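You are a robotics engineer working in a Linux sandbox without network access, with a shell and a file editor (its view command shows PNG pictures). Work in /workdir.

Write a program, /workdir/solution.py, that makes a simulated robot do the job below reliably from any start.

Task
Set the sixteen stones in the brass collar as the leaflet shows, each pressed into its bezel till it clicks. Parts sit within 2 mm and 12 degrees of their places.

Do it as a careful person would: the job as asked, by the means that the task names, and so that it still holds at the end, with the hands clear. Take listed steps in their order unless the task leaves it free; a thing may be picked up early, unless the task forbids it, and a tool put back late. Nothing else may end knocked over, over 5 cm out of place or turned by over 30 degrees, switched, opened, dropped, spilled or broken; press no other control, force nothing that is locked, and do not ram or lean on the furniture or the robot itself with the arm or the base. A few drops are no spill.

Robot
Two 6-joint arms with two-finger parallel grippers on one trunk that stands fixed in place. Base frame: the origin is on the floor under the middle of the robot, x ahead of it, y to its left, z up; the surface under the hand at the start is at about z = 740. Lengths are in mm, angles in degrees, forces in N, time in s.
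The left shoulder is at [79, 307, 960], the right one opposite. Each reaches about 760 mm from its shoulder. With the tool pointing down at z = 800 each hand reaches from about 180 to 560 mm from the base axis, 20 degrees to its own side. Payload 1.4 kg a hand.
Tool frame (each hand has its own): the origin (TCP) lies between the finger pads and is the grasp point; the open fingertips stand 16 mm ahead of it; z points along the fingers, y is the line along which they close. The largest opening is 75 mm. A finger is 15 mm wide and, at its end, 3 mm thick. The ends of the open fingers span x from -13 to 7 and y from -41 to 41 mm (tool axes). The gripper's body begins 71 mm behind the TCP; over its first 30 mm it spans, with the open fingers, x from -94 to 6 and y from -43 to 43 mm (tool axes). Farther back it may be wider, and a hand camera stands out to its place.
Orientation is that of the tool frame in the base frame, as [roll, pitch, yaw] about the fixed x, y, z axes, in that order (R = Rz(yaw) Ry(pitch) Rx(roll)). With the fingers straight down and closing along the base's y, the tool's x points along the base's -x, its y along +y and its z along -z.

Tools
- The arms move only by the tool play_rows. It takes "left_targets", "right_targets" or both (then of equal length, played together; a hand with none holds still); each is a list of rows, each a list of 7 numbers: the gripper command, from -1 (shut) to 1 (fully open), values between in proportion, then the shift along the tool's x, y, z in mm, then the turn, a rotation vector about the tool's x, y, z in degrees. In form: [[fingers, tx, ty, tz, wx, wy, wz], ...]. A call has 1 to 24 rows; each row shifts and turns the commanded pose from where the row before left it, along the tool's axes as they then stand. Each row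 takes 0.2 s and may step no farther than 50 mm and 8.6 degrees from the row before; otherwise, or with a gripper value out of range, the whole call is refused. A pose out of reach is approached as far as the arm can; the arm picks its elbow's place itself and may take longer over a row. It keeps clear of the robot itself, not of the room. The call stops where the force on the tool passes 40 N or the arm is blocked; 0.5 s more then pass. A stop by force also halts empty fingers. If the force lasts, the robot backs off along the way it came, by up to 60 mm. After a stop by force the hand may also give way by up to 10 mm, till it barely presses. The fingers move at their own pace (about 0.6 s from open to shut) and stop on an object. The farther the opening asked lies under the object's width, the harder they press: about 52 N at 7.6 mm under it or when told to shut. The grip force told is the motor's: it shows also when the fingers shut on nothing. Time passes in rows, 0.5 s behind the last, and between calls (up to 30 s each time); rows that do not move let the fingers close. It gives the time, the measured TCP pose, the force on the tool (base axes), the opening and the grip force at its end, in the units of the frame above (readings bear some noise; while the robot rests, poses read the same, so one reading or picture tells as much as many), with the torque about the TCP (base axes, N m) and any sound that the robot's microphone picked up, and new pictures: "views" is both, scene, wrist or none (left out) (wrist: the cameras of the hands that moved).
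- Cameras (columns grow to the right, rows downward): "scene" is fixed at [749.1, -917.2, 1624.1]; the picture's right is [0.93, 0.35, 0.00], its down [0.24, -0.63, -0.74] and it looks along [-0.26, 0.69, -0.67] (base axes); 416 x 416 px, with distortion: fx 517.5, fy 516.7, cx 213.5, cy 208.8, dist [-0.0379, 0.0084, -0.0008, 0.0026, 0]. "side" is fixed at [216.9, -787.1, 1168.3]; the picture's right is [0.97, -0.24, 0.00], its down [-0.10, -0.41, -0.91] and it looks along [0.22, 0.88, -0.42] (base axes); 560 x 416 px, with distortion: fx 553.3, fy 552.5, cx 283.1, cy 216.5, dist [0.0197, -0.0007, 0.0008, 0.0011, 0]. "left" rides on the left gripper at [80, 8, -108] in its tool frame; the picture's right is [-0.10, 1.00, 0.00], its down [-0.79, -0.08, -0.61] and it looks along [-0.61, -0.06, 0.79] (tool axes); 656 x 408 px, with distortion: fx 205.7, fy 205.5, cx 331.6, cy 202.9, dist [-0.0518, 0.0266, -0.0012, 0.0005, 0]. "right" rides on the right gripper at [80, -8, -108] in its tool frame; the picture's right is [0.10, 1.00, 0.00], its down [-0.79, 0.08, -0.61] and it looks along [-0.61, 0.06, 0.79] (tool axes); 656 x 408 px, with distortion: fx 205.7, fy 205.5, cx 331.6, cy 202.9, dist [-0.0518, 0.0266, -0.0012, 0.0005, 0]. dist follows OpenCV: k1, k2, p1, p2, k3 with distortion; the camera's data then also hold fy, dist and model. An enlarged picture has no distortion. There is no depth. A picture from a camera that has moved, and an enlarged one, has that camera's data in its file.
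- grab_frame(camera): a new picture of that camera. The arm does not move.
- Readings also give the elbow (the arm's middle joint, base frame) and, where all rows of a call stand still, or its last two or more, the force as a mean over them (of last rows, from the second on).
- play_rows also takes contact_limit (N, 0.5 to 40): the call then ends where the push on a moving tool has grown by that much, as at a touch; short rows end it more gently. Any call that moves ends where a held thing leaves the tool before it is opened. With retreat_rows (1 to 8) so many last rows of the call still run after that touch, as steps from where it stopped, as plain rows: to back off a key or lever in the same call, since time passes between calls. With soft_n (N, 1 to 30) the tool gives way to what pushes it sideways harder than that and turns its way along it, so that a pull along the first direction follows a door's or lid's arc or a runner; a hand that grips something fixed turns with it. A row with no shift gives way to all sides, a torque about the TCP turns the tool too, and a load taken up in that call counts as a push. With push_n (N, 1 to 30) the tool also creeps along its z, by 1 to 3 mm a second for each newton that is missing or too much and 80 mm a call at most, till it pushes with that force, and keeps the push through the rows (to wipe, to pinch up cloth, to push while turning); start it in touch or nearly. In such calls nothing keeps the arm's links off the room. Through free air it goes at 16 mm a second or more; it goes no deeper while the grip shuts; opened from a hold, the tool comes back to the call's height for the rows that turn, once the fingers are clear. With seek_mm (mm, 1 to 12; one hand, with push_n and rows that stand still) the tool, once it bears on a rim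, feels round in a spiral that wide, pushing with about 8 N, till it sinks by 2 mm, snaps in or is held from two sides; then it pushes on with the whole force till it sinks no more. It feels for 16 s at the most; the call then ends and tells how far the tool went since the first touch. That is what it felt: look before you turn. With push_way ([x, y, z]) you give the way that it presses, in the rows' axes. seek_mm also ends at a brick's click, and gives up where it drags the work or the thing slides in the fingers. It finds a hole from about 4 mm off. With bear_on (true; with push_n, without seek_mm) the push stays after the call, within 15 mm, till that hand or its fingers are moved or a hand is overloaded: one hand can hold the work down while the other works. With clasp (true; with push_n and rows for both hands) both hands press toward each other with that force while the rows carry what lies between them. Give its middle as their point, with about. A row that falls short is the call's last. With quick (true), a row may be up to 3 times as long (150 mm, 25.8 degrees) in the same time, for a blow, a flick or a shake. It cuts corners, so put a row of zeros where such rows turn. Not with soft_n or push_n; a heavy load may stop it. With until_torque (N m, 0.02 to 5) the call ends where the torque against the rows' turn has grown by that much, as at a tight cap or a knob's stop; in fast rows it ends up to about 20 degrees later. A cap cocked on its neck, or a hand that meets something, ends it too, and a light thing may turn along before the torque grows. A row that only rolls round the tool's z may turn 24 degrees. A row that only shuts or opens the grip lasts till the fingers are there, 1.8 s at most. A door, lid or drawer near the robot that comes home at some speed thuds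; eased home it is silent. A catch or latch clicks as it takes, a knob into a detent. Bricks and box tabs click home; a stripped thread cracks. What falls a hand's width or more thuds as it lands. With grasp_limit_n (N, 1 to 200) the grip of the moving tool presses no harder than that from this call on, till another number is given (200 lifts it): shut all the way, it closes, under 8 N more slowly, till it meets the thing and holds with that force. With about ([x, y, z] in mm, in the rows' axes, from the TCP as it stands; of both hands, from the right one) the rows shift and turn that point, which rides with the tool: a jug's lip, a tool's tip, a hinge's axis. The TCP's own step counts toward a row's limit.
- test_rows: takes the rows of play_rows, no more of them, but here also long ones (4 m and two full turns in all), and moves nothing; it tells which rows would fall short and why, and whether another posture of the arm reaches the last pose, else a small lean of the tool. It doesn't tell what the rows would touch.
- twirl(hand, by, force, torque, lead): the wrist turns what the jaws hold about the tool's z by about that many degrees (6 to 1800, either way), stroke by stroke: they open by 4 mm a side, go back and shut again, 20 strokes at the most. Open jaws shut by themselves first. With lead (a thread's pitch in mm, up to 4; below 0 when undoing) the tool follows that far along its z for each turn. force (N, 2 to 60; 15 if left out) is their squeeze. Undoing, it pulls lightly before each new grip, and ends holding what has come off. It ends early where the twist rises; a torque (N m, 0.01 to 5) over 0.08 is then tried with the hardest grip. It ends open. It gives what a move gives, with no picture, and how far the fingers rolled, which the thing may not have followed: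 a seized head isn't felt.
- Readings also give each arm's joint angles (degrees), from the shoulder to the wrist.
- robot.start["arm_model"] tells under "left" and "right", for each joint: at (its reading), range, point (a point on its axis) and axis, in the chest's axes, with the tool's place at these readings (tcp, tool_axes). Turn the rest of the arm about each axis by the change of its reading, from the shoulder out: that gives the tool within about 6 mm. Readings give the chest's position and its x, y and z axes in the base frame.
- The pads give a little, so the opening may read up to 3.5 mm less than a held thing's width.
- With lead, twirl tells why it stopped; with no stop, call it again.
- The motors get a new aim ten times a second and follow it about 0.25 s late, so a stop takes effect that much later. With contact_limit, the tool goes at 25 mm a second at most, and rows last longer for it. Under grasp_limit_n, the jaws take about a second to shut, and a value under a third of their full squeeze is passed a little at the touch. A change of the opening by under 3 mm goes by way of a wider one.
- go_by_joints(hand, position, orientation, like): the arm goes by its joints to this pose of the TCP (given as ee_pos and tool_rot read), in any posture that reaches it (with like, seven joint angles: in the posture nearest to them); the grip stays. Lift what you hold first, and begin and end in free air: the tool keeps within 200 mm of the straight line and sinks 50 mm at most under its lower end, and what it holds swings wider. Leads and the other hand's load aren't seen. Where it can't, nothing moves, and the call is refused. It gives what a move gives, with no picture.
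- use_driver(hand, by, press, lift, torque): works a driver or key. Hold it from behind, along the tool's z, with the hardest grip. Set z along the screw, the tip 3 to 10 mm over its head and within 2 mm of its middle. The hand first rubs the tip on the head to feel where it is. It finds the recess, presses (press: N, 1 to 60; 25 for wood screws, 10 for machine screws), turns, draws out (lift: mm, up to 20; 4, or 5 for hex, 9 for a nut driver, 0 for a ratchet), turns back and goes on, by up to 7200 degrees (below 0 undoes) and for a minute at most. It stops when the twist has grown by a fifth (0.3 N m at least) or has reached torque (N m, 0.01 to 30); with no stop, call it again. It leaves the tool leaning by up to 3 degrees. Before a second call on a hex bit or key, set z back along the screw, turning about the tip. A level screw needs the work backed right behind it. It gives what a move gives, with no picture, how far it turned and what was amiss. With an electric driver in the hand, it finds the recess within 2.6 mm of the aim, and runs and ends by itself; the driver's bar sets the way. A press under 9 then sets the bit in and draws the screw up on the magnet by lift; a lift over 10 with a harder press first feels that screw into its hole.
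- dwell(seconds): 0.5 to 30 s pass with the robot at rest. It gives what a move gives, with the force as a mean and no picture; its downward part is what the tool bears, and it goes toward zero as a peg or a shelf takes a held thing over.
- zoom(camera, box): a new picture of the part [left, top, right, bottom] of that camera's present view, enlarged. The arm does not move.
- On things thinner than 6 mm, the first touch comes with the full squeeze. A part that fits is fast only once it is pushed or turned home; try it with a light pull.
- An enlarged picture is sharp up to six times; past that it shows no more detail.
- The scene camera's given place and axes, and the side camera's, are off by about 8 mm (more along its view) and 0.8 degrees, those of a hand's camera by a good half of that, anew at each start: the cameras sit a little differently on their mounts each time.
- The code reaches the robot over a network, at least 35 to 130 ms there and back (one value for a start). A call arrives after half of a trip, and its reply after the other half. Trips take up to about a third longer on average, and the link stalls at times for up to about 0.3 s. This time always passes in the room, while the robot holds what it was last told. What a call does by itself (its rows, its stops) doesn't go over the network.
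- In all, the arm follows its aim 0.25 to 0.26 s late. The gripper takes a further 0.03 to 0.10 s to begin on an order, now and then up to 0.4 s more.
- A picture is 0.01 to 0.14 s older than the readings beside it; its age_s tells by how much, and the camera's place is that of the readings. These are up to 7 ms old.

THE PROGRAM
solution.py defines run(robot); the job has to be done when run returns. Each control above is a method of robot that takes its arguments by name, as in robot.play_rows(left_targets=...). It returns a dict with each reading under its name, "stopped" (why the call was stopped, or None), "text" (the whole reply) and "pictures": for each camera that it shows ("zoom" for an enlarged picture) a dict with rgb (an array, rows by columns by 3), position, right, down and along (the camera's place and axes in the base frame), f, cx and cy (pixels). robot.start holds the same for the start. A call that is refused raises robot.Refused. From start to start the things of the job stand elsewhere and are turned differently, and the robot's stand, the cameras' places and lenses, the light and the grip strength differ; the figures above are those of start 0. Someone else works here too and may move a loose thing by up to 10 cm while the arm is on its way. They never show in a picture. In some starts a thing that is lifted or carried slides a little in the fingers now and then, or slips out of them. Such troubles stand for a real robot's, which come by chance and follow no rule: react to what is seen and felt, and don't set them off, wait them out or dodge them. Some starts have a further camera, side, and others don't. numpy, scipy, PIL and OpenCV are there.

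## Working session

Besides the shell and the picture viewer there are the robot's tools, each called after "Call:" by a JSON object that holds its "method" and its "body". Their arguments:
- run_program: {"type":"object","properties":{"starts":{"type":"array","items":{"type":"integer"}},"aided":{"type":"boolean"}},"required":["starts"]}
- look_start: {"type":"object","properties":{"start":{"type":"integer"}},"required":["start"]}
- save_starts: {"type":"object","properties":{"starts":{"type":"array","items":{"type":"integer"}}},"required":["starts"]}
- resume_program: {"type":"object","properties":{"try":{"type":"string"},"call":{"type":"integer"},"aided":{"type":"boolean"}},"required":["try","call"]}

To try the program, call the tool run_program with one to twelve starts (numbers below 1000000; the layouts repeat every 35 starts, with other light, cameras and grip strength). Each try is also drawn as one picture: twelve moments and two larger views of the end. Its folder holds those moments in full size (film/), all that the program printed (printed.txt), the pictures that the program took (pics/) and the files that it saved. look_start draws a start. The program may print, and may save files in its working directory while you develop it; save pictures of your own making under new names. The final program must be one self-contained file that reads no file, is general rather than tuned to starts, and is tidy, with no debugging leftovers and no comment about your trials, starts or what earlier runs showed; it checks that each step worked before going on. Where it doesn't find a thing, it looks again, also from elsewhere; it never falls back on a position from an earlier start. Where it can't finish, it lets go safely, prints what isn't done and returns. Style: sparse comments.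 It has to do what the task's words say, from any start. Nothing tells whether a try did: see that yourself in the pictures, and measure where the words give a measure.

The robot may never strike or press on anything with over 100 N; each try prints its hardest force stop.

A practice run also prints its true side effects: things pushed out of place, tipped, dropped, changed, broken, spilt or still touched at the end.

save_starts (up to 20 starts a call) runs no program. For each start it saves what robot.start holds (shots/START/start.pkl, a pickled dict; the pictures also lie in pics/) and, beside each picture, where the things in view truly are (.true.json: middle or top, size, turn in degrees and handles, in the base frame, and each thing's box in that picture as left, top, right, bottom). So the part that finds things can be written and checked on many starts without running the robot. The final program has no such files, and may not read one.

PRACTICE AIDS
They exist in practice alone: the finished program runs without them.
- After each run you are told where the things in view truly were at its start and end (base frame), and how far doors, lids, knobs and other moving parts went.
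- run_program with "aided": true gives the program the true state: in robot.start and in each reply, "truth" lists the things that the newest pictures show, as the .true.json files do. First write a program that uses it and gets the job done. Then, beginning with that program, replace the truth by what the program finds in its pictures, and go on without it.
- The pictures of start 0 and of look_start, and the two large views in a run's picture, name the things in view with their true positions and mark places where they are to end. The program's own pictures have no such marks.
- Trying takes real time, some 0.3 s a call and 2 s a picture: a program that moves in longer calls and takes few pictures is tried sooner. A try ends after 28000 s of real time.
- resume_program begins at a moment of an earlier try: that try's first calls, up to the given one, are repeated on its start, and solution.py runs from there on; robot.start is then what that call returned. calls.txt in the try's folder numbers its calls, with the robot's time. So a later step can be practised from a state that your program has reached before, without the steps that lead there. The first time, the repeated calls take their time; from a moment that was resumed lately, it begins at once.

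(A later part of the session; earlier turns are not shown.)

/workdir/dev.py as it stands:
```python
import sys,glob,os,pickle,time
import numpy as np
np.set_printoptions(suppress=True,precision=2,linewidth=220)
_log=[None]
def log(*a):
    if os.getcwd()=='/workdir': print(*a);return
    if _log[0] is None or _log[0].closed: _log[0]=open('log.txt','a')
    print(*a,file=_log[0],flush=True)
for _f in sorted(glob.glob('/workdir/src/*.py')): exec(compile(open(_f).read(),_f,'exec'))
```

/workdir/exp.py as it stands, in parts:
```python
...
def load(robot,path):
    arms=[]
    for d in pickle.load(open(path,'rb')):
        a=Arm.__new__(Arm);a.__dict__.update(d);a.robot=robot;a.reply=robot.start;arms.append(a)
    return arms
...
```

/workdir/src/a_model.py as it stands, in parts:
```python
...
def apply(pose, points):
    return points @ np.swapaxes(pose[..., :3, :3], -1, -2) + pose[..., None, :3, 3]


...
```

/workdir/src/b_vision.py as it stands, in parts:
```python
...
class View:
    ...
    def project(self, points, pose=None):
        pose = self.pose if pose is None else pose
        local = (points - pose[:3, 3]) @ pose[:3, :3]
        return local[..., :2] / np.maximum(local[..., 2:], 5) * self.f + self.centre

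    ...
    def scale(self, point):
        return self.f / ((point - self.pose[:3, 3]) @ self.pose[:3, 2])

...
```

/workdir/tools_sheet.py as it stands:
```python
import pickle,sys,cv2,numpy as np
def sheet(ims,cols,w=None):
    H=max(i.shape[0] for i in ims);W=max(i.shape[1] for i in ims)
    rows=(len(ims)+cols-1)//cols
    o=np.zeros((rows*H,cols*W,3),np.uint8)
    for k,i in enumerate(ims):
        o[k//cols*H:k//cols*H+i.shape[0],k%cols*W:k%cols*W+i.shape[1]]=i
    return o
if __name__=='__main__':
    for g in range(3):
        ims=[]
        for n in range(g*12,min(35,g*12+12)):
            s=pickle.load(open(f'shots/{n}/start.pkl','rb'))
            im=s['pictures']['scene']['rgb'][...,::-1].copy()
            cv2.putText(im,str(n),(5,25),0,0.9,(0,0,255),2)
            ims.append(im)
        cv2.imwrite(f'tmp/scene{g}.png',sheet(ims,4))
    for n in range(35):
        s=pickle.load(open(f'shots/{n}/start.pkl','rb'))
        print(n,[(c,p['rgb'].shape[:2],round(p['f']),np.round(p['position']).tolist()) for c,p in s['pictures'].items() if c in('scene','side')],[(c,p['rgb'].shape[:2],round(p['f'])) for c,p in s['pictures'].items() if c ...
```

Call:
{"method": "run_program", "body": {"starts": [1,4,9,13,24,26,29,8], "aided": true}}

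```text
start 1: the program ran to its end; ended at 280 s after 163 calls; force stops 0; side effects: none; picture: runs/019_start1/film.png
truly, at the start (base frame, mm): small round red stone middle [465.0, 492.0, 746.0], turned 71.0 degrees; square blue stone middle [402.0, 67.0, 746.0], turned 8.0 degrees; small round white stone middle [353.0, 435.0, 746.0], turned 25.0 degrees; large round red stone middle [532.0, -60.0, 758.0], turned 6.0 degrees; small round white stone middle [506.0, 508.0, 746.0], turned 58.0 degrees; square blue stone middle [308.0, 35.0, 746.0], turned 28.0 degrees; small round red stone middle [628.0, 351.0, 758.0], turned 34.0 degrees; small round teal stone middle [626.0, 408.0, 758.0], turned 110.0 degrees; oval orange stone middle [574.0, 354.0, 758.0], turned 41.0 degrees; large round teal stone middle [513.0, -124.0, 758.0], turned 14.0 degrees; oval blue stone middle [605.0, -29.0, 758.0], turned -88.0 degrees; teardrop teal stone middle [392.0, 409.0, 746.0], turned -177.0 degrees; oval blue stone middle [411.0, -174.0, 746.0], turned -84.0 degrees; large round teal stone middle [365.0, 367.0, 746.0], turned 168.0 degrees; oval orange stone middle [441.0, -60.0, 758.0], turned 57.0 degrees; small round teal stone middle [713.0, -153.0, 746.0], turned -22.0 degrees
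truly, at the end (base frame, mm): small round red stone middle [465.0, 492.0, 746.0], turned 71.0 degrees; square blue stone middle [402.0, 67.0, 746.0], turned 8.0 degrees; small round white stone middle [353.0, 435.0, 746.0], turned 25.0 degrees; large round red stone middle [532.0, -60.0, 758.0], turned 6.0 degrees; small round white stone middle [506.0, 508.0, 746.0], turned 58.0 degrees; square blue stone middle [308.0, 35.0, 746.0], turned 28.0 degrees; small round red stone middle [628.0, 351.0, 758.0], turned 34.0 degrees; small round teal stone middle [626.0, 408.0, 758.0], turned 110.0 degrees; oval orange stone middle [574.0, 354.0, 758.0], turned 41.0 degrees; large round teal stone middle [513.0, -124.0, 758.0], turned 14.0 degrees; oval blue stone middle [605.0, -29.0, 758.0], turned -88.0 degrees; teardrop teal stone middle [392.0, 409.0, 746.0], turned -177.0 degrees; oval blue stone middle [411.0, -174.0, 746.0], turned -84.0 degrees; large round teal stone middle [365.0, 367.0, 746.0], turned 168.0 degrees; oval orange stone middle [441.0, -60.0, 758.0], turned 57.0 degrees; small round teal stone middle [713.0, -153.0, 746.0], turned -22.0 degrees

start 4: the program crashed; ended at 70 s after 40 calls; force stops 0; side effects: none; picture: runs/019_start4/film.png
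truly, at the start (base frame, mm): small round red stone middle [429.0, 55.0, 746.0], turned 104.0 degrees; square blue stone middle [508.0, -277.0, 746.0], turned -112.0 degrees; small round white stone middle [615.0, 343.0, 758.0], turned -72.0 degrees; large round red stone middle [431.0, -168.0, 746.0], turned 179.0 degrees; small round white stone middle [713.0, 365.0, 746.0], turned 90.0 degrees; square blue stone middle [505.0, -237.0, 747.0], turned 13.0 degrees; small round red stone middle [507.0, 92.0, 746.0], turned 137.0 degrees; small round teal stone middle [732.0, 220.0, 758.0], turned -143.0 degrees; oval orange stone middle [537.0, 196.0, 758.0], turned -177.0 degrees; large round teal stone middle [527.0, -136.0, 758.0], turned 55.0 degrees; oval blue stone middle [572.0, -213.0, 758.0], turned 178.0 degrees; teardrop teal stone middle [408.0, 122.0, 746.0], turned 95.0 degrees; oval blue stone middle [362.0, -36.0, 746.0], turned 16.0 degrees; large round teal stone middle [536.0, 364.0, 746.0], turned -152.0 degrees; oval orange stone middle [505.0, 142.0, 746.0], turned -172.0 degrees; small round teal stone middle [625.0, -315.0, 746.0], turned 20.0 degrees
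truly, at the end (base frame, mm): small round red stone middle [429.0, 55.0, 746.0], turned 104.0 degrees; square blue stone middle [508.0, -277.0, 746.0], turned -112.0 degrees; small round white stone middle [615.0, 343.0, 758.0], turned -72.0 degrees; large round red stone middle [431.0, -168.0, 746.0], turned 179.0 degrees; small round white stone middle [713.0, 365.0, 746.0], turned 90.0 degrees; square blue stone middle [505.0, -237.0, 747.0], turned 13.0 degrees; small round red stone middle [507.0, 92.0, 746.0], turned 137.0 degrees; small round teal stone middle [732.0, 220.0, 758.0], turned -143.0 degrees; oval orange stone middle [537.0, 196.0, 758.0], turned -177.0 degrees; large round teal stone middle [527.0, -136.0, 758.0], turned 55.0 degrees; oval blue stone middle [572.0, -213.0, 758.0], turned 178.0 degrees; teardrop teal stone middle [408.0, 122.0, 746.0], turned 95.0 degrees; oval blue stone middle [362.0, -36.0, 746.0], turned 16.0 degrees; large round teal stone middle [536.0, 364.0, 746.0], turned -152.0 degrees; oval orange stone middle [505.0, 142.0, 746.0], turned -172.0 degrees; small round teal stone middle [625.0, -315.0, 746.0], turned 20.0 degrees
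Traceback (most recent call last):
  File "solution.py", line 19, in run
    calibrate_arm(a);park(a)
    ~~~~~~~~~~~~~^^^
  File "/workdir/src/d_setup.py", line 62, in calibrate_arm
    chosen.append(norm(postures[:, None] - postures[chosen[1:] or chosen], axis=2).min(1).argmax())
                                           ~~~~~~~~^^^^^^^^^^^^^^^^^^^^^^
IndexError: index 0 is out of bounds for axis 0 with size 0

start 9: the program ran to its end; ended at 275 s after 167 calls; force stops 0; side effects: none; picture: runs/019_start9/film.png
truly, at the start (base frame, mm): small round red stone middle [455.0, -12.0, 746.0], turned 83.0 degrees; square blue stone middle [573.0, -209.0, 758.0], turned -117.0 degrees; small round white stone middle [589.0, 138.0, 758.0], turned -113.0 degrees; large round red stone middle [510.0, -371.0, 746.0], turned 123.0 degrees; small round white stone middle [423.0, -34.0, 746.0], turned -103.0 degrees; square blue stone middle [714.0, -229.0, 758.0], turned 107.0 degrees; small round red stone middle [545.0, 252.0, 747.0], turned -180.0 degrees; small round teal stone middle [462.0, -139.0, 746.0], turned 6.0 degrees; oval orange stone middle [512.0, -156.0, 747.0], turned 101.0 degrees; large round teal stone middle [432.0, -206.0, 746.0], turned -51.0 degrees; oval blue stone middle [629.0, -255.0, 758.0], turned 39.0 degrees; teardrop teal stone middle [700.0, 254.0, 749.0], turned 105.0 degrees; oval blue stone middle [755.0, -192.0, 758.0], turned -129.0 degrees; large round teal stone middle [761.0, 105.0, 758.0], turned -62.0 degrees; oval orange stone middle [558.0, -395.0, 746.0], turned 125.0 degrees; small round teal stone middle [563.0, -333.0, 758.0], turned 180.0 degrees
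truly, at the end (base frame, mm): small round red stone middle [455.0, -12.0, 746.0], turned 83.0 degrees; square blue stone middle [573.0, -209.0, 758.0], turned -117.0 degrees; small round white stone middle [589.0, 138.0, 758.0], turned -113.0 degrees; large round red stone middle [510.0, -371.0, 746.0], turned 123.0 degrees; small round white stone middle [423.0, -34.0, 746.0], turned -103.0 degrees; square blue stone middle [714.0, -229.0, 758.0], turned 107.0 degrees; small round red stone middle [545.0, 252.0, 747.0], turned -180.0 degrees; small round teal stone middle [462.0, -139.0, 746.0], turned 6.0 degrees; oval orange stone middle [512.0, -156.0, 747.0], turned 101.0 degrees; large round teal stone middle [432.0, -206.0, 746.0], turned -51.0 degrees; oval blue stone middle [629.0, -255.0, 758.0], turned 39.0 degrees; teardrop teal stone middle [700.0, 254.0, 749.0], turned 105.0 degrees; oval blue stone middle [755.0, -192.0, 758.0], turned -129.0 degrees; large round teal stone middle [761.0, 105.0, 758.0], turned -62.0 degrees; oval orange stone middle [558.0, -395.0, 746.0], turned 125.0 degrees; small round teal stone middle [563.0, -333.0, 758.0], turned 180.0 degrees

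start 13: the program ran to its end; ended at 282 s after 166 calls; force stops 0; side effects: none; picture: runs/019_start13/film.png
truly, at the start (base frame, mm): small round red stone middle [401.0, 115.0, 746.0], turned 93.0 degrees; square blue stone middle [396.0, 55.0, 746.0], turned 90.0 degrees; small round white stone middle [500.0, 362.0, 746.0], turned 178.0 degrees; large round red stone middle [351.0, 82.0, 746.0], turned -48.0 degrees; small round white stone middle [588.0, 313.0, 746.0], turned 13.0 degrees; square blue stone middle [642.0, -193.0, 758.0], turned -104.0 degrees; small round red stone middle [292.0, 212.0, 746.0], turned 26.0 degrees; small round teal stone middle [388.0, 294.0, 746.0], turned 99.0 degrees; oval orange stone middle [592.0, 165.0, 758.0], turned -113.0 degrees; large round teal stone middle [421.0, -61.0, 758.0], turned -135.0 degrees; oval blue stone middle [373.0, -255.0, 746.0], turned 57.0 degrees; teardrop teal stone middle [634.0, 277.0, 758.0], turned 133.0 degrees; oval blue stone middle [582.0, -242.0, 758.0], turned -68.0 degrees; large round teal stone middle [430.0, 274.0, 758.0], turned 77.0 degrees; oval orange stone middle [599.0, -178.0, 758.0], turned 7.0 degrees; small round teal stone middle [389.0, -272.0, 747.0], turned -98.0 degrees
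truly, at the end (base frame, mm): small round red stone middle [401.0, 115.0, 746.0], turned 93.0 degrees; square blue stone middle [396.0, 55.0, 746.0], turned 90.0 degrees; small round white stone middle [500.0, 362.0, 746.0], turned 178.0 degrees; large round red stone middle [351.0, 82.0, 746.0], turned -48.0 degrees; small round white stone middle [588.0, 313.0, 746.0], turned 13.0 degrees; square blue stone middle [642.0, -193.0, 758.0], turned -104.0 degrees; small round red stone middle [292.0, 212.0, 746.0], turned 26.0 degrees; small round teal stone middle [388.0, 294.0, 746.0], turned 99.0 degrees; oval orange stone middle [592.0, 165.0, 758.0], turned -113.0 degrees; large round teal stone middle [421.0, -61.0, 758.0], turned -135.0 degrees; oval blue stone middle [373.0, -255.0, 746.0], turned 57.0 degrees; teardrop teal stone middle [634.0, 277.0, 758.0], turned 133.0 degrees; oval blue stone middle [582.0, -242.0, 758.0], turned -68.0 degrees; large round teal stone middle [430.0, 274.0, 758.0], turned 77.0 degrees; oval orange stone middle [599.0, -178.0, 758.0], turned 7.0 degrees; small round teal stone middle [389.0, -272.0, 747.0], turned -98.0 degrees

start 24: the program ran to its end; ended at 287 s after 168 calls; force stops 0; side effects: none; picture: runs/019_start24/film.png
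truly, at the start (base frame, mm): small round red stone middle [368.0, -87.0, 746.0], turned 24.0 degrees; square blue stone middle [381.0, -129.0, 746.0], turned 58.0 degrees; small round white stone middle [689.0, 93.0, 758.0], turned -113.0 degrees; large round red stone middle [422.0, -368.0, 746.0], turned -94.0 degrees; small round white stone middle [361.0, 93.0, 746.0], turned -32.0 degrees; square blue stone middle [631.0, -318.0, 758.0], turned -159.0 degrees; small round red stone middle [451.0, -72.0, 746.0], turned 126.0 degrees; small round teal stone middle [652.0, 300.0, 746.0], turned 17.0 degrees; oval orange stone middle [457.0, 3.0, 747.0], turned 128.0 degrees; large round teal stone middle [554.0, -354.0, 746.0], turned 60.0 degrees; oval blue stone middle [313.0, -245.0, 746.0], turned 177.0 degrees; teardrop teal stone middle [299.0, 4.0, 746.0], turned -74.0 degrees; oval blue stone middle [442.0, 62.0, 747.0], turned -12.0 degrees; large round teal stone middle [637.0, 182.0, 758.0], turned -179.0 degrees; oval orange stone middle [665.0, -202.0, 758.0], turned 22.0 degrees; small round teal stone middle [670.0, -250.0, 758.0], turned 46.0 degrees
truly, at the end (base frame, mm): small round red stone middle [368.0, -87.0, 746.0], turned 24.0 degrees; square blue stone middle [381.0, -129.0, 746.0], turned 58.0 degrees; small round white stone middle [689.0, 93.0, 758.0], turned -113.0 degrees; large round red stone middle [422.0, -368.0, 746.0], turned -94.0 degrees; small round white stone middle [361.0, 93.0, 746.0], turned -32.0 degrees; square blue stone middle [631.0, -318.0, 758.0], turned -159.0 degrees; small round red stone middle [451.0, -72.0, 746.0], turned 126.0 degrees; small round teal stone middle [652.0, 300.0, 746.0], turned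 17.0 degrees; oval orange stone middle [457.0, 3.0, 747.0], turned 128.0 degrees; large round teal stone middle [554.0, -354.0, 746.0], turned 60.0 degrees; oval blue stone middle [313.0, -245.0, 746.0], turned 177.0 degrees; teardrop teal stone middle [299.0, 4.0, 746.0], turned -74.0 degrees; oval blue stone middle [442.0, 62.0, 747.0], turned -12.0 degrees; large round teal stone middle [637.0, 182.0, 758.0], turned -179.0 degrees; oval orange stone middle [665.0, -202.0, 758.0], turned 22.0 degrees; small round teal stone middle [670.0, -250.0, 758.0], turned 46.0 degrees

start 26: the program ran to its end; ended at 281 s after 159 calls; force stops 0; side effects: none; picture: runs/019_start26/film.png
truly, at the start (base frame, mm): small round red stone middle [431.0, 244.0, 758.0], turned -47.0 degrees; square blue stone middle [596.0, -171.0, 758.0], turned -96.0 degrees; small round white stone middle [422.0, 7.0, 758.0], turned -45.0 degrees; large round red stone middle [404.0, -38.0, 746.0], turned -93.0 degrees; small round white stone middle [573.0, 323.0, 758.0], turned 93.0 degrees; square blue stone middle [536.0, -224.0, 758.0], turned -3.0 degrees; small round red stone middle [535.0, -120.0, 758.0], turned -2.0 degrees; small round teal stone middle [456.0, 390.0, 746.0], turned -171.0 degrees; oval orange stone middle [632.0, 363.0, 746.0], turned -124.0 degrees; large round teal stone middle [586.0, -214.0, 758.0], turned 159.0 degrees; oval blue stone middle [352.0, 4.0, 746.0], turned 140.0 degrees; teardrop teal stone middle [395.0, 103.0, 746.0], turned -9.0 degrees; oval blue stone middle [503.0, -181.0, 758.0], turned 28.0 degrees; large round teal stone middle [538.0, 365.0, 746.0], turned -67.0 degrees; oval orange stone middle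 [524.0, -295.0, 746.0], turned 36.0 degrees; small round teal stone middle [616.0, -124.0, 758.0], turned 22.0 degrees
truly, at the end (base frame, mm): small round red stone middle [431.0, 244.0, 758.0], turned -47.0 degrees; square blue stone middle [596.0, -171.0, 758.0], turned -96.0 degrees; small round white stone middle [422.0, 7.0, 758.0], turned -45.0 degrees; large round red stone middle [404.0, -38.0, 746.0], turned -93.0 degrees; small round white stone middle [573.0, 323.0, 758.0], turned 93.0 degrees; square blue stone middle [536.0, -224.0, 758.0], turned -3.0 degrees; small round red stone middle [535.0, -120.0, 758.0], turned -2.0 degrees; small round teal stone middle [456.0, 390.0, 746.0], turned -171.0 degrees; oval orange stone middle [632.0, 363.0, 746.0], turned -124.0 degrees; large round teal stone middle [586.0, -214.0, 758.0], turned 159.0 degrees; oval blue stone middle [352.0, 4.0, 746.0], turned 140.0 degrees; teardrop teal stone middle [395.0, 103.0, 746.0], turned -9.0 degrees; oval blue stone middle [503.0, -181.0, 758.0], turned 28.0 degrees; large round teal stone middle [538.0, 365.0, 746.0], turned -67.0 degrees; oval orange stone middle [524.0, -295.0, 746.0], turned 36.0 degrees; small round teal stone middle [616.0, -124.0, 758.0], turned 22.0 degrees

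start 29: the program ran to its end; ended at 291 s after 166 calls; force stops 0; side effects: none; picture: runs/019_start29/film.png
truly, at the start (base frame, mm): small round red stone middle [423.0, 294.0, 758.0], turned -72.0 degrees; square blue stone middle [617.0, -212.0, 758.0], turned -107.0 degrees; small round white stone middle [370.0, 332.0, 746.0], turned 31.0 degrees; large round red stone middle [299.0, -125.0, 746.0], turned -51.0 degrees; small round white stone middle [593.0, 274.0, 758.0], turned 168.0 degrees; square blue stone middle [658.0, -122.0, 758.0], turned 116.0 degrees; small round red stone middle [403.0, 188.0, 746.0], turned -163.0 degrees; small round teal stone middle [418.0, 401.0, 746.0], turned 88.0 degrees; oval orange stone middle [621.0, 226.0, 758.0], turned -64.0 degrees; large round teal stone middle [406.0, 5.0, 750.0], turned -88.0 degrees; oval blue stone middle [540.0, -292.0, 746.0], turned -162.0 degrees; teardrop teal stone middle [413.0, 80.0, 753.0], turned -114.0 degrees; oval blue stone middle [571.0, -192.0, 758.0], turned -22.0 degrees; large round teal stone middle [354.0, 173.0, 746.0], turned 135.0 degrees; oval orange stone middle [402.0, -139.0, 746.0], turned 77.0 degrees; small round teal stone middle [616.0, -137.0, 758.0], turned 166.0 degrees
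truly, at the end (base frame, mm): small round red stone middle [423.0, 294.0, 758.0], turned -72.0 degrees; square blue stone middle [617.0, -212.0, 758.0], turned -107.0 degrees; small round white stone middle [370.0, 332.0, 746.0], turned 31.0 degrees; large round red stone middle [299.0, -125.0, 746.0], turned -51.0 degrees; small round white stone middle [593.0, 274.0, 758.0], turned 168.0 degrees; square blue stone middle [658.0, -122.0, 758.0], turned 116.0 degrees; small round red stone middle [403.0, 188.0, 746.0], turned -163.0 degrees; small round teal stone middle [418.0, 401.0, 746.0], turned 88.0 degrees; oval orange stone middle [621.0, 226.0, 758.0], turned -64.0 degrees; large round teal stone middle [406.0, 5.0, 750.0], turned -88.0 degrees; oval blue stone middle [540.0, -292.0, 746.0], turned -162.0 degrees; teardrop teal stone middle [413.0, 80.0, 753.0], turned -114.0 degrees; oval blue stone middle [571.0, -192.0, 758.0], turned -22.0 degrees; large round teal stone middle [354.0, 173.0, 746.0], turned 135.0 degrees; oval orange stone middle [402.0, -139.0, 746.0], turned 77.0 degrees; small round teal stone middle [616.0, -137.0, 758.0], turned 166.0 degrees

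start 8: the program ran to its end; ended at 307 s after 170 calls; force stops 0; side effects: none; picture: runs/019_start8/film.png
truly, at the start (base frame, mm): small round red stone middle [543.0, 444.0, 746.0], turned -131.0 degrees; square blue stone middle [385.0, 204.0, 746.0], turned -98.0 degrees; small round white stone middle [344.0, 362.0, 746.0], turned -164.0 degrees; large round red stone middle [461.0, -118.0, 758.0], turned -127.0 degrees; small round white stone middle [412.0, 407.0, 746.0], turned 139.0 degrees; square blue stone middle [298.0, -99.0, 746.0], turned -167.0 degrees; small round red stone middle [578.0, 246.0, 758.0], turned 56.0 degrees; small round teal stone middle [640.0, 363.0, 758.0], turned 121.0 degrees; oval orange stone middle [380.0, 252.0, 746.0], turned -176.0 degrees; large round teal stone middle [408.0, -169.0, 746.0], turned 100.0 degrees; oval blue stone middle [388.0, 10.0, 746.0], turned -143.0 degrees; teardrop teal stone middle [478.0, 414.0, 746.0], turned -2.0 degrees; oval blue stone middle [609.0, -234.0, 746.0], turned -99.0 degrees; large round teal stone middle [312.0, 143.0, 746.0], turned 68.0 degrees; oval orange stone middle [486.0, -193.0, 751.0], turned -11.0 degrees; small round teal stone middle [546.0, -203.0, 746.0], turned 13.0 degrees
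truly, at the end (base frame, mm): small round red stone middle [543.0, 444.0, 746.0], turned -131.0 degrees; square blue stone middle [385.0, 204.0, 746.0], turned -98.0 degrees; small round white stone middle [344.0, 362.0, 746.0], turned -164.0 degrees; large round red stone middle [461.0, -118.0, 758.0], turned -127.0 degrees; small round white stone middle [412.0, 407.0, 746.0], turned 139.0 degrees; square blue stone middle [298.0, -99.0, 746.0], turned -167.0 degrees; small round red stone middle [578.0, 246.0, 758.0], turned 56.0 degrees; small round teal stone middle [640.0, 363.0, 758.0], turned 121.0 degrees; oval orange stone middle [380.0, 252.0, 746.0], turned -176.0 degrees; large round teal stone middle [408.0, -169.0, 746.0], turned 100.0 degrees; oval blue stone middle [388.0, 10.0, 746.0], turned -143.0 degrees; teardrop teal stone middle [478.0, 414.0, 746.0], turned -2.0 degrees; oval blue stone middle [609.0, -234.0, 746.0], turned -99.0 degrees; large round teal stone middle [312.0, 143.0, 746.0], turned 68.0 degrees; oval orange stone middle [486.0, -193.0, 751.0], turned -11.0 degrees; small round teal stone middle [546.0, -203.0, 746.0], turned 13.0 degrees
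```

```bash
cd /workdir; ls runs | tail -9; cat runs/019_start1/log.txt | cut -c1-200 | tail -50
```

```text
018_start0
019_start1
019_start13
019_start24
019_start26
019_start29
019_start4
019_start8
019_start9
tips left [-3.85 -3.98  1.55]
tips right None
tips right None
tips right [-6.23  1.4   4.78]
collar 0.7564209699630737 [599.5 124.5 752. ] [0. 0. 0.]
 sight [-32.12  -7.15 111.34  42.57   9.7  -14.31] (np.int64(579), np.float64(0.22565643242988467)) [ 4.36 -1.27 -6.89]
 sight [  2.35  17.75  93.08  74.01 -14.23 -59.06] (np.int64(551), np.float64(0.21698047157869288)) [ 0.79 -4.32  0.66]
 sight [  9.63  63.42  45.89  77.06 -30.53 -70.59] (np.int64(453), np.float64(0.2486348602751918)) [-1.5  -4.01 -4.11]
 sight [ -39.79   62.91   45.99   81.33   40.38 -108.42] (np.int64(526), np.float64(0.2638867239126334)) [-0.48  2.59  0.29]
 sight [-52.78   2.44 135.09  45.3   42.09 -98.56] (np.int64(453), np.float64(0.2198183856773076)) [-3.44  4.06  0.97]
 sight [-34.9   27.56 113.3   -7.1    9.97 -13.26] (np.int64(449), np.float64(0.24379907658972677)) [ 2.6  -2.56 -1.01]
 sight [  4.82  29.18 102.08   8.62 -30.44  32.01] (np.int64(576), np.float64(0.2549115127292592)) [ 1.88 -1.64  1.98]
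 sight [  8.5  -17.59 150.49   9.57 -32.44  35.7 ] (np.int64(528), np.float64(0.24494046065438752)) [-1.14  0.57 -0.9 ]
 sight [  1.89  -1.14 112.32  70.25 -31.89  99.75] (np.int64(485), np.float64(0.2491787518812851)) [2.72 0.1  2.88]
 sight [  6.06  53.93  62.96  72.39 -45.24 108.22] (np.int64(548), np.float64(0.29682572657704526)) [ 3.71 -1.61  0.82]
 sight [-61.1   19.05 107.81  68.74  21.82  51.66] (np.int64(509), np.float64(0.21362241748309965)) [ 0.23 -1.21  0.18]
 sight [-35.6   57.64  54.23  64.49  -1.61  21.48] (np.int64(373), np.float64(0.22860725198215912)) [ 0.56 -1.18 -0.49]
errors [ -0.24   0.24   0.35   2.5    2.26  -0.02 -23.11  35.55  -2.49   0.48   2.27   3.26  -2.64  -0.01   0.08  -0.04] rms [1.34 0.98 1.21 0.25 0.26 0.18] tip [-1.65 -0.54 -1.1 ] t 63.7
collar 0.8066171407699585 [584. 166. 752.] [0. 0. 4.]
 sight [ 32.94  -7.68 111.32  42.95 -10.14  14.92] (np.int64(578), np.float64(0.1878252644440218)) [-4.84 -5.55  4.86]
 sight [ 51.63  15.76 121.8    6.21 -31.19  33.98] (np.int64(508), np.float64(0.20305322878221674)) [-5.67  2.98 -1.9 ]
 sight [ 55.33  30.72  82.37  54.93 -29.54  65.14] (np.int64(566), np.float64(0.17536802975029514)) [0.17 2.93 1.62]
 sight [ 58.49  59.48  39.53  81.77 -30.67  91.45] (np.int64(543), np.float64(0.17272937257300644)) [0.43 3.53 0.03]
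 sight [28.86 60.43 44.41 78.58 28.3  80.16] (np.int64(528), np.float64(0.19209992245689397)) [-1.82  2.74 -2.01]
 sight [ 39.34  55.51  61.98  17.54 -11.18   8.19] (np.int64(574), np.float64(0.212143280428544)) [1.81 0.92 0.29]
 sight [ 57.5   29.15  76.27  46.09  11.67 -26.25] (np.int64(500), np.float64(0.19043670745064006)) [-1.68 -5.28  0.08]
 sight [ 29.56  67.74  41.89  29.71  22.82 -29.19] (np.int64(537), np.float64(0.28516716816171067)) [1.94 1.31 0.28]
 sight [ 65.77  44.93  62.29  78.43 -29.61 -79.54] (np.int64(561), np.float64(0.17276814040511224)) [-0.71  2.35 -0.46]
 sight [ 28.7   22.8  108.93  33.32  41.99 -73.41] (np.int64(509), np.float64(0.2500226824921164)) [-0.8  -1.04  2.16]
 sight [ 45.89  13.06 126.19   2.09  25.24 -32.43] (np.int64(466), np.float64(0.22303368418037745)) [-0.81 -2.54 -0.12]
 sight [ 31.75  59.14  54.67  66.66  44.04 -96.07] (np.int64(505), np.float64(0.2641087291459383)) [0.99 0.64 0.33]
errors [ 0.22  0.32  0.62 -0.02  0.5   3.22 -4.26 -0.78 -1.49 -3.24  5.48 -1.15 -8.22  0.58 -0.36 -0.11] rms [0.88 0.77 1.89 0.28 0.19 0.2 ] tip [ 0.46 -0.86 -2.62] t 118.1
t 126.8
scan left [-300.47   69.53    0.  ] 182 True 597 130.5
scan left [-353.33  238.57    0.  ] 90 True 415 133.3
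scan left [-320.  430.    0.] 41 True 325 137.4
scan left [-55.56  65.8    0.  ] 166 True 284 142.0
scan left [-109.09  204.55    0.  ] 82 True 118 144.6
scan left [ 44. 410.   0.] 33 True 36 148.5
scan left [100.  10.   0.] 3 True 3 151.7
scan right [-300.47 -370.47    0.  ] 185 True 624 210.0
scan right [-297.87 -118.94    0.  ] 182 True 439 213.4
scan right [-310. -210.    0.] 23 True 257 215.6
scan right [ -35.52 -391.72    0.  ] 116 True 234 219.6
scan right [ -27.59 -276.9     0.  ] 67 True 118 222.1
scan right [ -21.74 -103.91    0.  ] 45 True 51 224.7
scan right [ 130.   -396.67    0.  ] 6 True 6 227.6
t 279.7
```

```bash
cd /workdir; cut -c1-200 runs/019_start4/log.txt | tail -8; grep -h -E "^tips|^errors|^collar" runs/019_*/log.txt | cut -c1-220; python3 - <<'E'
import cv2,glob
from tools_sheet import sheet
ims=[cv2.imread(f)[::-1,::-1] for f in sorted(glob.glob('runs/019_*/leaflet.png'))]
cv2.imwrite('tmp/a.png',sheet([cv2.resize(i,None,fx=.75,fy=.75,interpolation=cv2.INTER_AREA) for i in ims],3))
E
```

```text
 sight [-24.42  45.79  77.55  10.96  -0.27  -1.1 ] (np.int64(572), np.float64(0.25437684875431177)) [ 1.79  0.02 -1.99]
 sight [-22.32   6.23 134.58   0.83 -28.62  31.04] (np.int64(446), np.float64(0.25255931694730654)) [-2.54 -0.72  0.22]
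 sight [  1.73  29.76  94.15  31.68 -41.15  56.58] (np.int64(534), np.float64(0.272591619438308)) [ 0.94 -1.08  0.88]
 sight [-24.26  47.94  60.38  72.48 -16.67  98.89] (np.int64(457), np.float64(0.2590870653385833)) [1.17 0.61 0.18]
 sight [-55.51  43.38  71.83  76.23  25.68  64.82] (np.int64(501), np.float64(0.261238092501264)) [-0.25 -1.93 -0.2 ]
errors [ -0.11   0.06   0.61   0.55   1.4   -0.06 -24.68  20.92  -4.05  -0.07  12.77  -0.86  -8.95   0.05  -0.11  -0.03] rms [1.2  1.06 0.95 0.14 0.19 0.17] tip [ 0.81 -0.91 -1.06] t 56.8
collar 0.5587700605392456 [834.5 233.5 752. ] [  0.   0. -24.]
 sight [ 32.13  -5.65 108.47  44.    -9.64  14.14] (np.int64(51), np.float64(0.5729447145627107)) [-27.47 -51.43  24.71]
tips left [-3.85 -3.98  1.55]
tips right None
tips right None
tips right [-6.23  1.4   4.78]
collar 0.7564209699630737 [599.5 124.5 752. ] [0. 0. 0.]
errors [ -0.24   0.24   0.35   2.5    2.26  -0.02 -23.11  35.55  -2.49   0.48   2.27   3.26  -2.64  -0.01   0.08  -0.04] rms [1.34 0.98 1.21 0.25 0.26 0.18] tip [-1.65 -0.54 -1.1 ] t 63.7
collar 0.8066171407699585 [584. 166. 752.] [0. 0. 4.]
errors [ 0.22  0.32  0.62 -0.02  0.5   3.22 -4.26 -0.78 -1.49 -3.24  5.48 -1.15 -8.22  0.58 -0.36 -0.11] rms [0.88 0.77 1.89 0.28 0.19 0.2 ] tip [ 0.46 -0.86 -2.62] t 118.1
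tips left [-0.51 -2.12 -0.03]
tips right [-2.18 -1.1  -0.56]
collar 0.6110960245132446 [613. -24. 752.] [0. 0. 0.]
errors [ -0.02   0.26   0.01   2.8   -0.19   0.8  -38.62  24.48  -0.01  -0.3   -0.37   1.03  -2.04   0.23   0.2    0.13] rms [1.22 0.76 1.27 0.3  0.31 0.15] tip [-0.43 -0.52 -1.76] t 59.3
collar 0.6451446413993835 [615.5  26.5 752. ] [0. 0. 0.]
errors [ -0.09   0.44   0.6    1.56   1.08   1.45 -40.99 -12.23  -2.21   0.49   2.16   1.8   -2.31   0.48  -0.03  -0.05] rms [0.92 0.99 1.31 0.34 0.34 0.17] tip [ 1.    0.52 -2.24] t 110.3
tips left [-1.04 -6.45 -2.39]
tips right [-3.42  2.62  1.2 ]
collar 0.7593280076980591 [643.  -82.5 752. ] [0. 0. 0.]
errors [-0.26  0.23  0.42  1.37  2.32 -1.15 -9.86 39.54 -4.35  0.4   1.43  5.69  2.57 -0.16  0.33  0.04] rms [1.35 0.98 1.17 0.15 0.2  0.18] tip [-0.04  0.03  0.01] t 54.6
collar 0.6862707734107971 [612.5 -50.  752. ] [0. 0. 4.]
errors [ 0.29  0.32  0.03 -2.57 -0.39  2.25 34.02  7.32 -5.   -4.    5.75 -2.51 -3.18 -0.22 -0.06  0.1 ] rms [0.95 0.95 0.86 0.29 0.32 0.19] tip [ 1.82  0.04 -2.28] t 113.0
tips left [ 5.25 -4.35  2.12]
tips right [-12.06   0.8    3.32]
collar 0.7722231149673462 [586.  45. 752.] [0. 0. 4.]
errors [ 0.21  0.18  0.69  0.28 -0.09  2.61 -5.44  9.92 -2.84 -4.21 -3.37  3.03 -5.57 -0.12  0.32  0.18] rms [1.02 1.45 1.28 0.3  0.32 0.17] tip [ 1.52 -0.49 -3.57] t 60.8
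collar 0.7486454844474792 [589.22  77.8  752.  ] [0. 0. 4.]
errors [  0.42   0.53   0.31   0.88  -0.33   7.04  -9.68 -12.23  -2.85  -7.84  13.24  -0.24  -7.02  -0.19  -0.08   0.04] rms [1.04 0.95 1.16 0.21 0.22 0.17] tip [ 0.74  0.41 -3.98] t 111.7
tips left [-3.72  1.55  2.53]
tips right [-5.23 -0.5   1.48]
collar 0.680342435836792 [626.5  24.  752. ] [0. 0. 0.]
collar 0.8170392513275146 [608.   29.5 752. ] [0. 0. 4.]
errors [  0.2    0.19   0.58   3.91   0.67   1.32 -37.14  28.35  -0.03  -4.14   3.26  -1.41  -4.4    0.13  -0.49  -0.18] rms [1.44 1.11 1.08 0.29 0.3  0.17] tip [-0.04 -1.13 -1.68] t 66.8
collar 0.8369529247283936 [612.72  62.41 752.  ] [ 0.  0. -8.]
errors [ -0.31   0.17   0.47  -0.08  -0.13  -4.74 -24.96 -11.88  -2.55   3.68   6.47   0.81  -4.73  -0.05   0.11  -0.05] rms [1.11 1.33 1.1  0.19 0.29 0.14] tip [ 1.16  0.59 -3.31] t 121.3
tips left None
tips left None
tips left [-12.09   0.23   7.82]
tips right [5.   1.75 4.32]
collar 0.8044304251670837 [707.5  34.5 752. ] [0. 0. 0.]
errors [ -0.11   0.06   0.61   0.55   1.4   -0.06 -24.68  20.92  -4.05  -0.07  12.77  -0.86  -8.95   0.05  -0.11  -0.03] rms [1.2  1.06 0.95 0.14 0.19 0.17] tip [ 0.81 -0.91 -1.06] t 56.8
collar 0.5587700605392456 [834.5 233.5 752. ] [  0.   0. -24.]
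tips left [-0.67 -1.88  0.46]
tips right None
tips right None
tips right [-2.94  0.85 -0.7 ]
collar 0.6858399510383606 [563.5  99.  752. ] [ 0.  0. -4.]
errors [-0.51 -0.14  0.43 -2.26  2.57 -2.41 29.5  11.4  -1.73  4.45  0.78  0.82 -3.64  0.11  0.13 -0.  ] rms [1.38 0.76 1.05 0.16 0.21 0.13] tip [ 0.3  -0.71 -3.04] t 74.9
collar 0.7417376041412354 [570.03  92.03 752.  ] [0. 0. 0.]
errors [-0.13  0.36  0.13 -2.96 -2.27 -2.33 32.02  7.45 -3.6   3.25  3.05  0.08 -3.89  0.25  0.18  0.06] rms [0.73 1.12 1.23 0.17 0.22 0.12] tip [ 0.69  1.36 -4.26] t 126.1
tips left [ 3.67  4.31 -4.48]
tips right [ 6.69  0.37 -7.03]
collar 0.7916499972343445 [698.5 -60.  752. ] [0. 0. 4.]
errors [  0.15  -0.1    0.88   0.66   1.54   1.04 -12.84  20.78  -3.89  -3.64  -3.27  -4.82   3.23   0.09   0.15   0.32] rms [1.21 0.94 1.49 0.19 0.23 0.22] tip [ 0.54 -0.02 -1.15] t 53.2
collar 0.7058332562446594 [712.19 -26.46 752.  ] [ 0.  0. -8.]
errors [ -0.15   0.58  -0.35   2.84  -1.42  -2.6  -32.11 -27.32  -1.23   3.65  -5.64  -1.35   4.31   0.36   0.17   0.12] rms [1.42 1.06 0.98 0.28 0.28 0.19] tip [ 1.82 -0.61 -2.31] t 104.4
```

View /workdir/tmp/a.png

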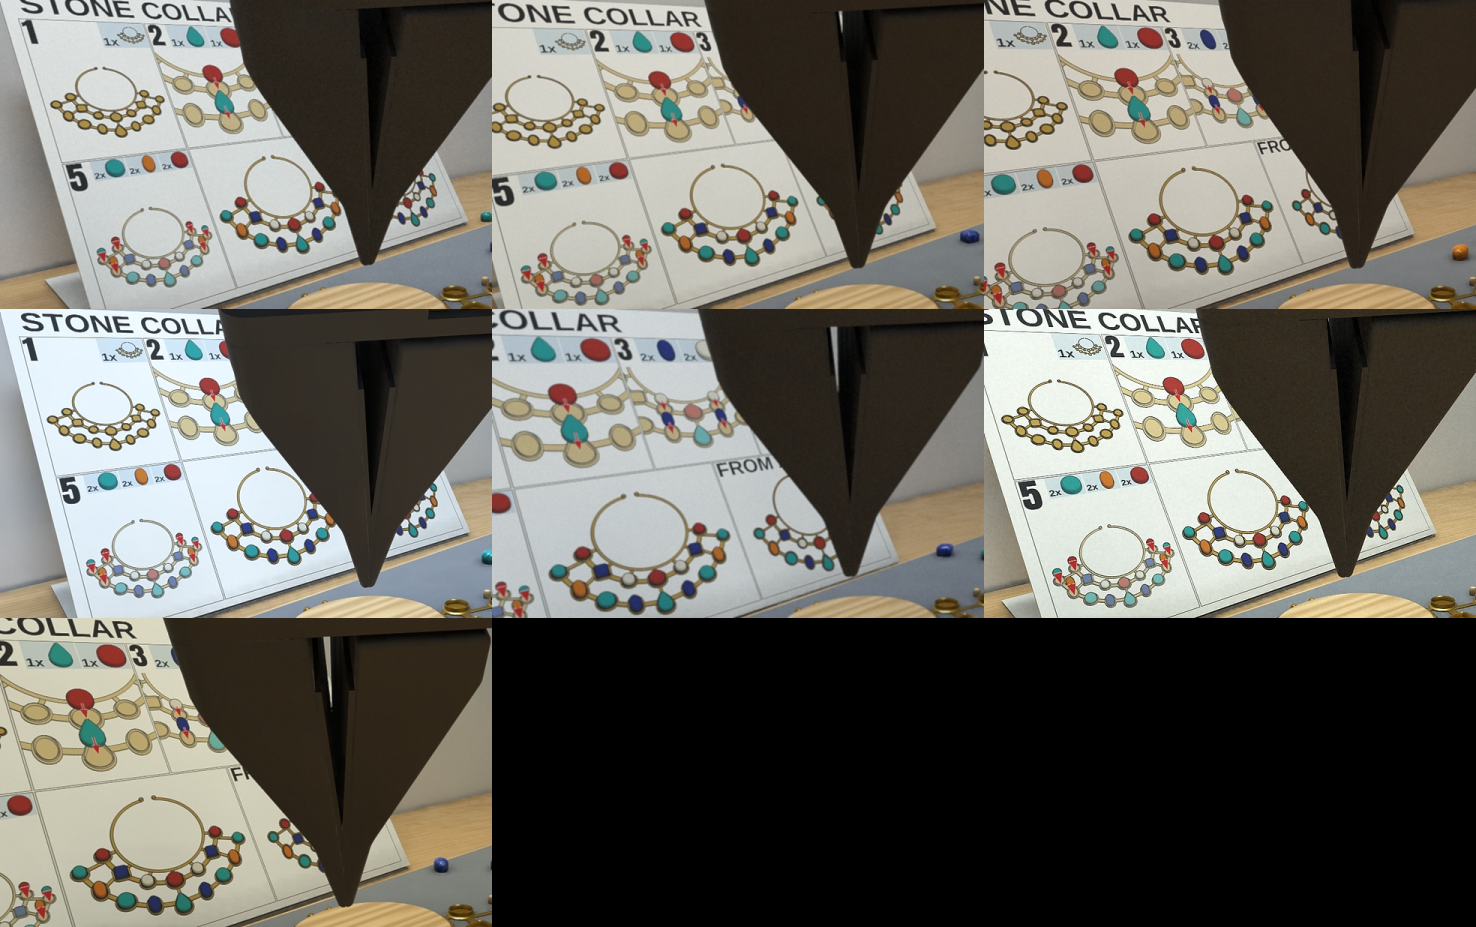

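```bash
cd /workdir && ls runs/019_start4/pics | grep zoom.png | tr '\n' ' '; python3 - <<'E'
import cv2,glob
from tools_sheet import sheet
ims=[]
for r,idx in(('1',[0,1,2,3]),('4',[0,1,2,3,-2,-1]),('8',[1,2])):
    F=sorted(glob.glob(f'runs/019_start{r}/pics/*zoom.png'))
    ims+=[cv2.imread(F[i]) for i in idx]
cv2.imwrite('tmp/a.png',sheet([cv2.resize(i,None,fx=.55,fy=.55,interpolation=cv2.INTER_AREA) for i in ims],4))
E
```

```text
002_zoom.png 004_zoom.png 007_zoom.png 011_zoom.png 015_zoom.png 016_zoom.png 018_zoom.png 021_zoom.png 023_zoom.png 026_zoom.png 028_zoom.png 031_zoom.png 033_zoom.png 036_zoom.png 038_zoom.png 041_zoom.png 043_zoom.png 049_zoom.png 050_zoom.png 
```

View /workdir/tmp/a.png

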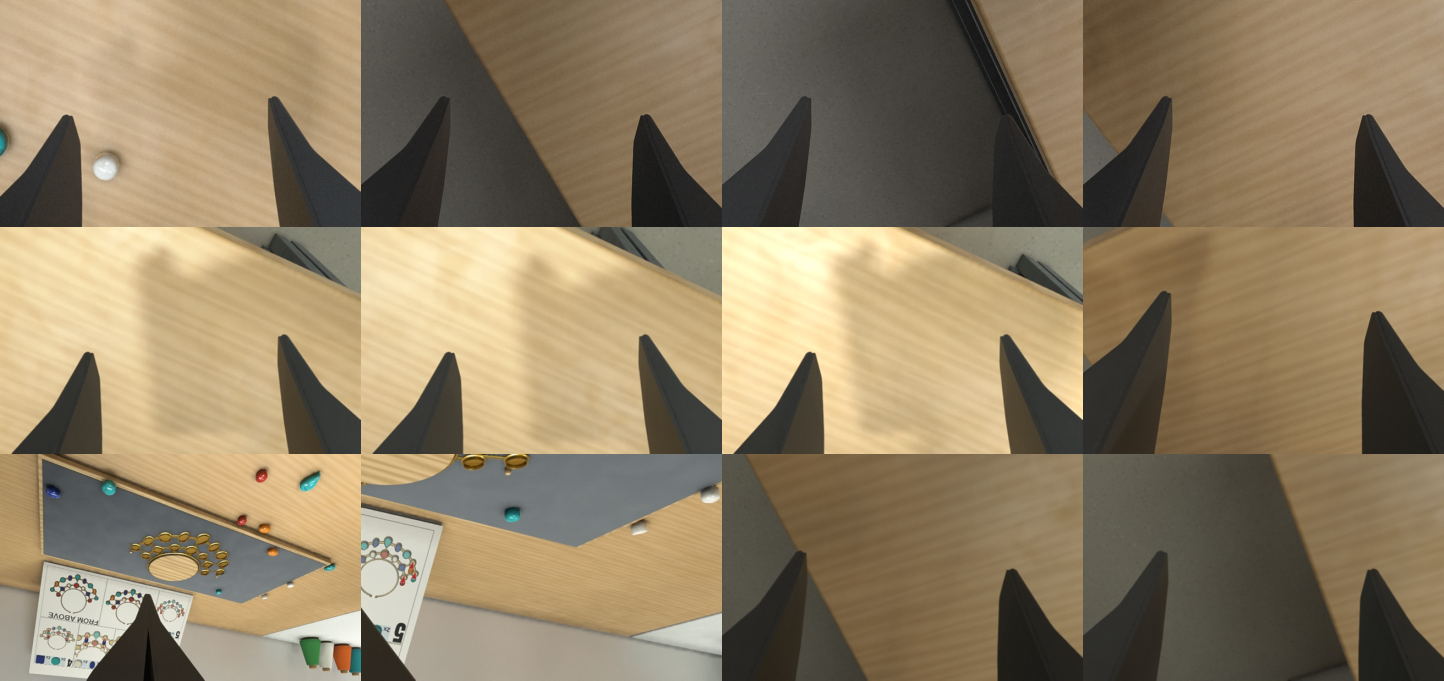

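```bash
cd /workdir && for n in 1 9 13 24 26 29 8; do mv runs/019_start$n/set.pkl data/set$n.pkl; done; cat > tmp/t2.py <<'E'
import sys; sys.path.insert(0,'/workdir')
from dev import *
from tools_sheet import sheet
ims=[]
for n in (1,9,13,24,26,29,8):
    D=pickle.load(open(f'data/set{n}.pkl','rb'));print(n,len(D['survey']),len(D['close']))
    for t,V in D['close']:
        if t['tilt']>3 or 'white' in t['name'] or (n in(1,9) and 'orange' in t['name']):
            for v in V:
                p=apply(inv(D['collar']),np.array(t['centre']))[0];c=v.project(p);s=v.scale(p)
                im=cv2.getRectSubPix(v.rgb[...,::-1].copy(),(int(s*42),)*2,tuple(map(float,c)));im=cv2.resize(im,(150,150),interpolation=cv2.INTER_AREA)[::-1,::-1].copy()
                cv2.putText(im,f"{n} t{t['tilt']}",(2,12),0,.45,(0,255,0),1);ims.append(im)
cv2.imwrite('tmp/a.png',sheet(ims,10))
E
python3 tmp/t2.py
```

```text
1 14 16
9 18 16
13 18 16
24 16 16
26 14 16
29 16 16
8 18 16
```

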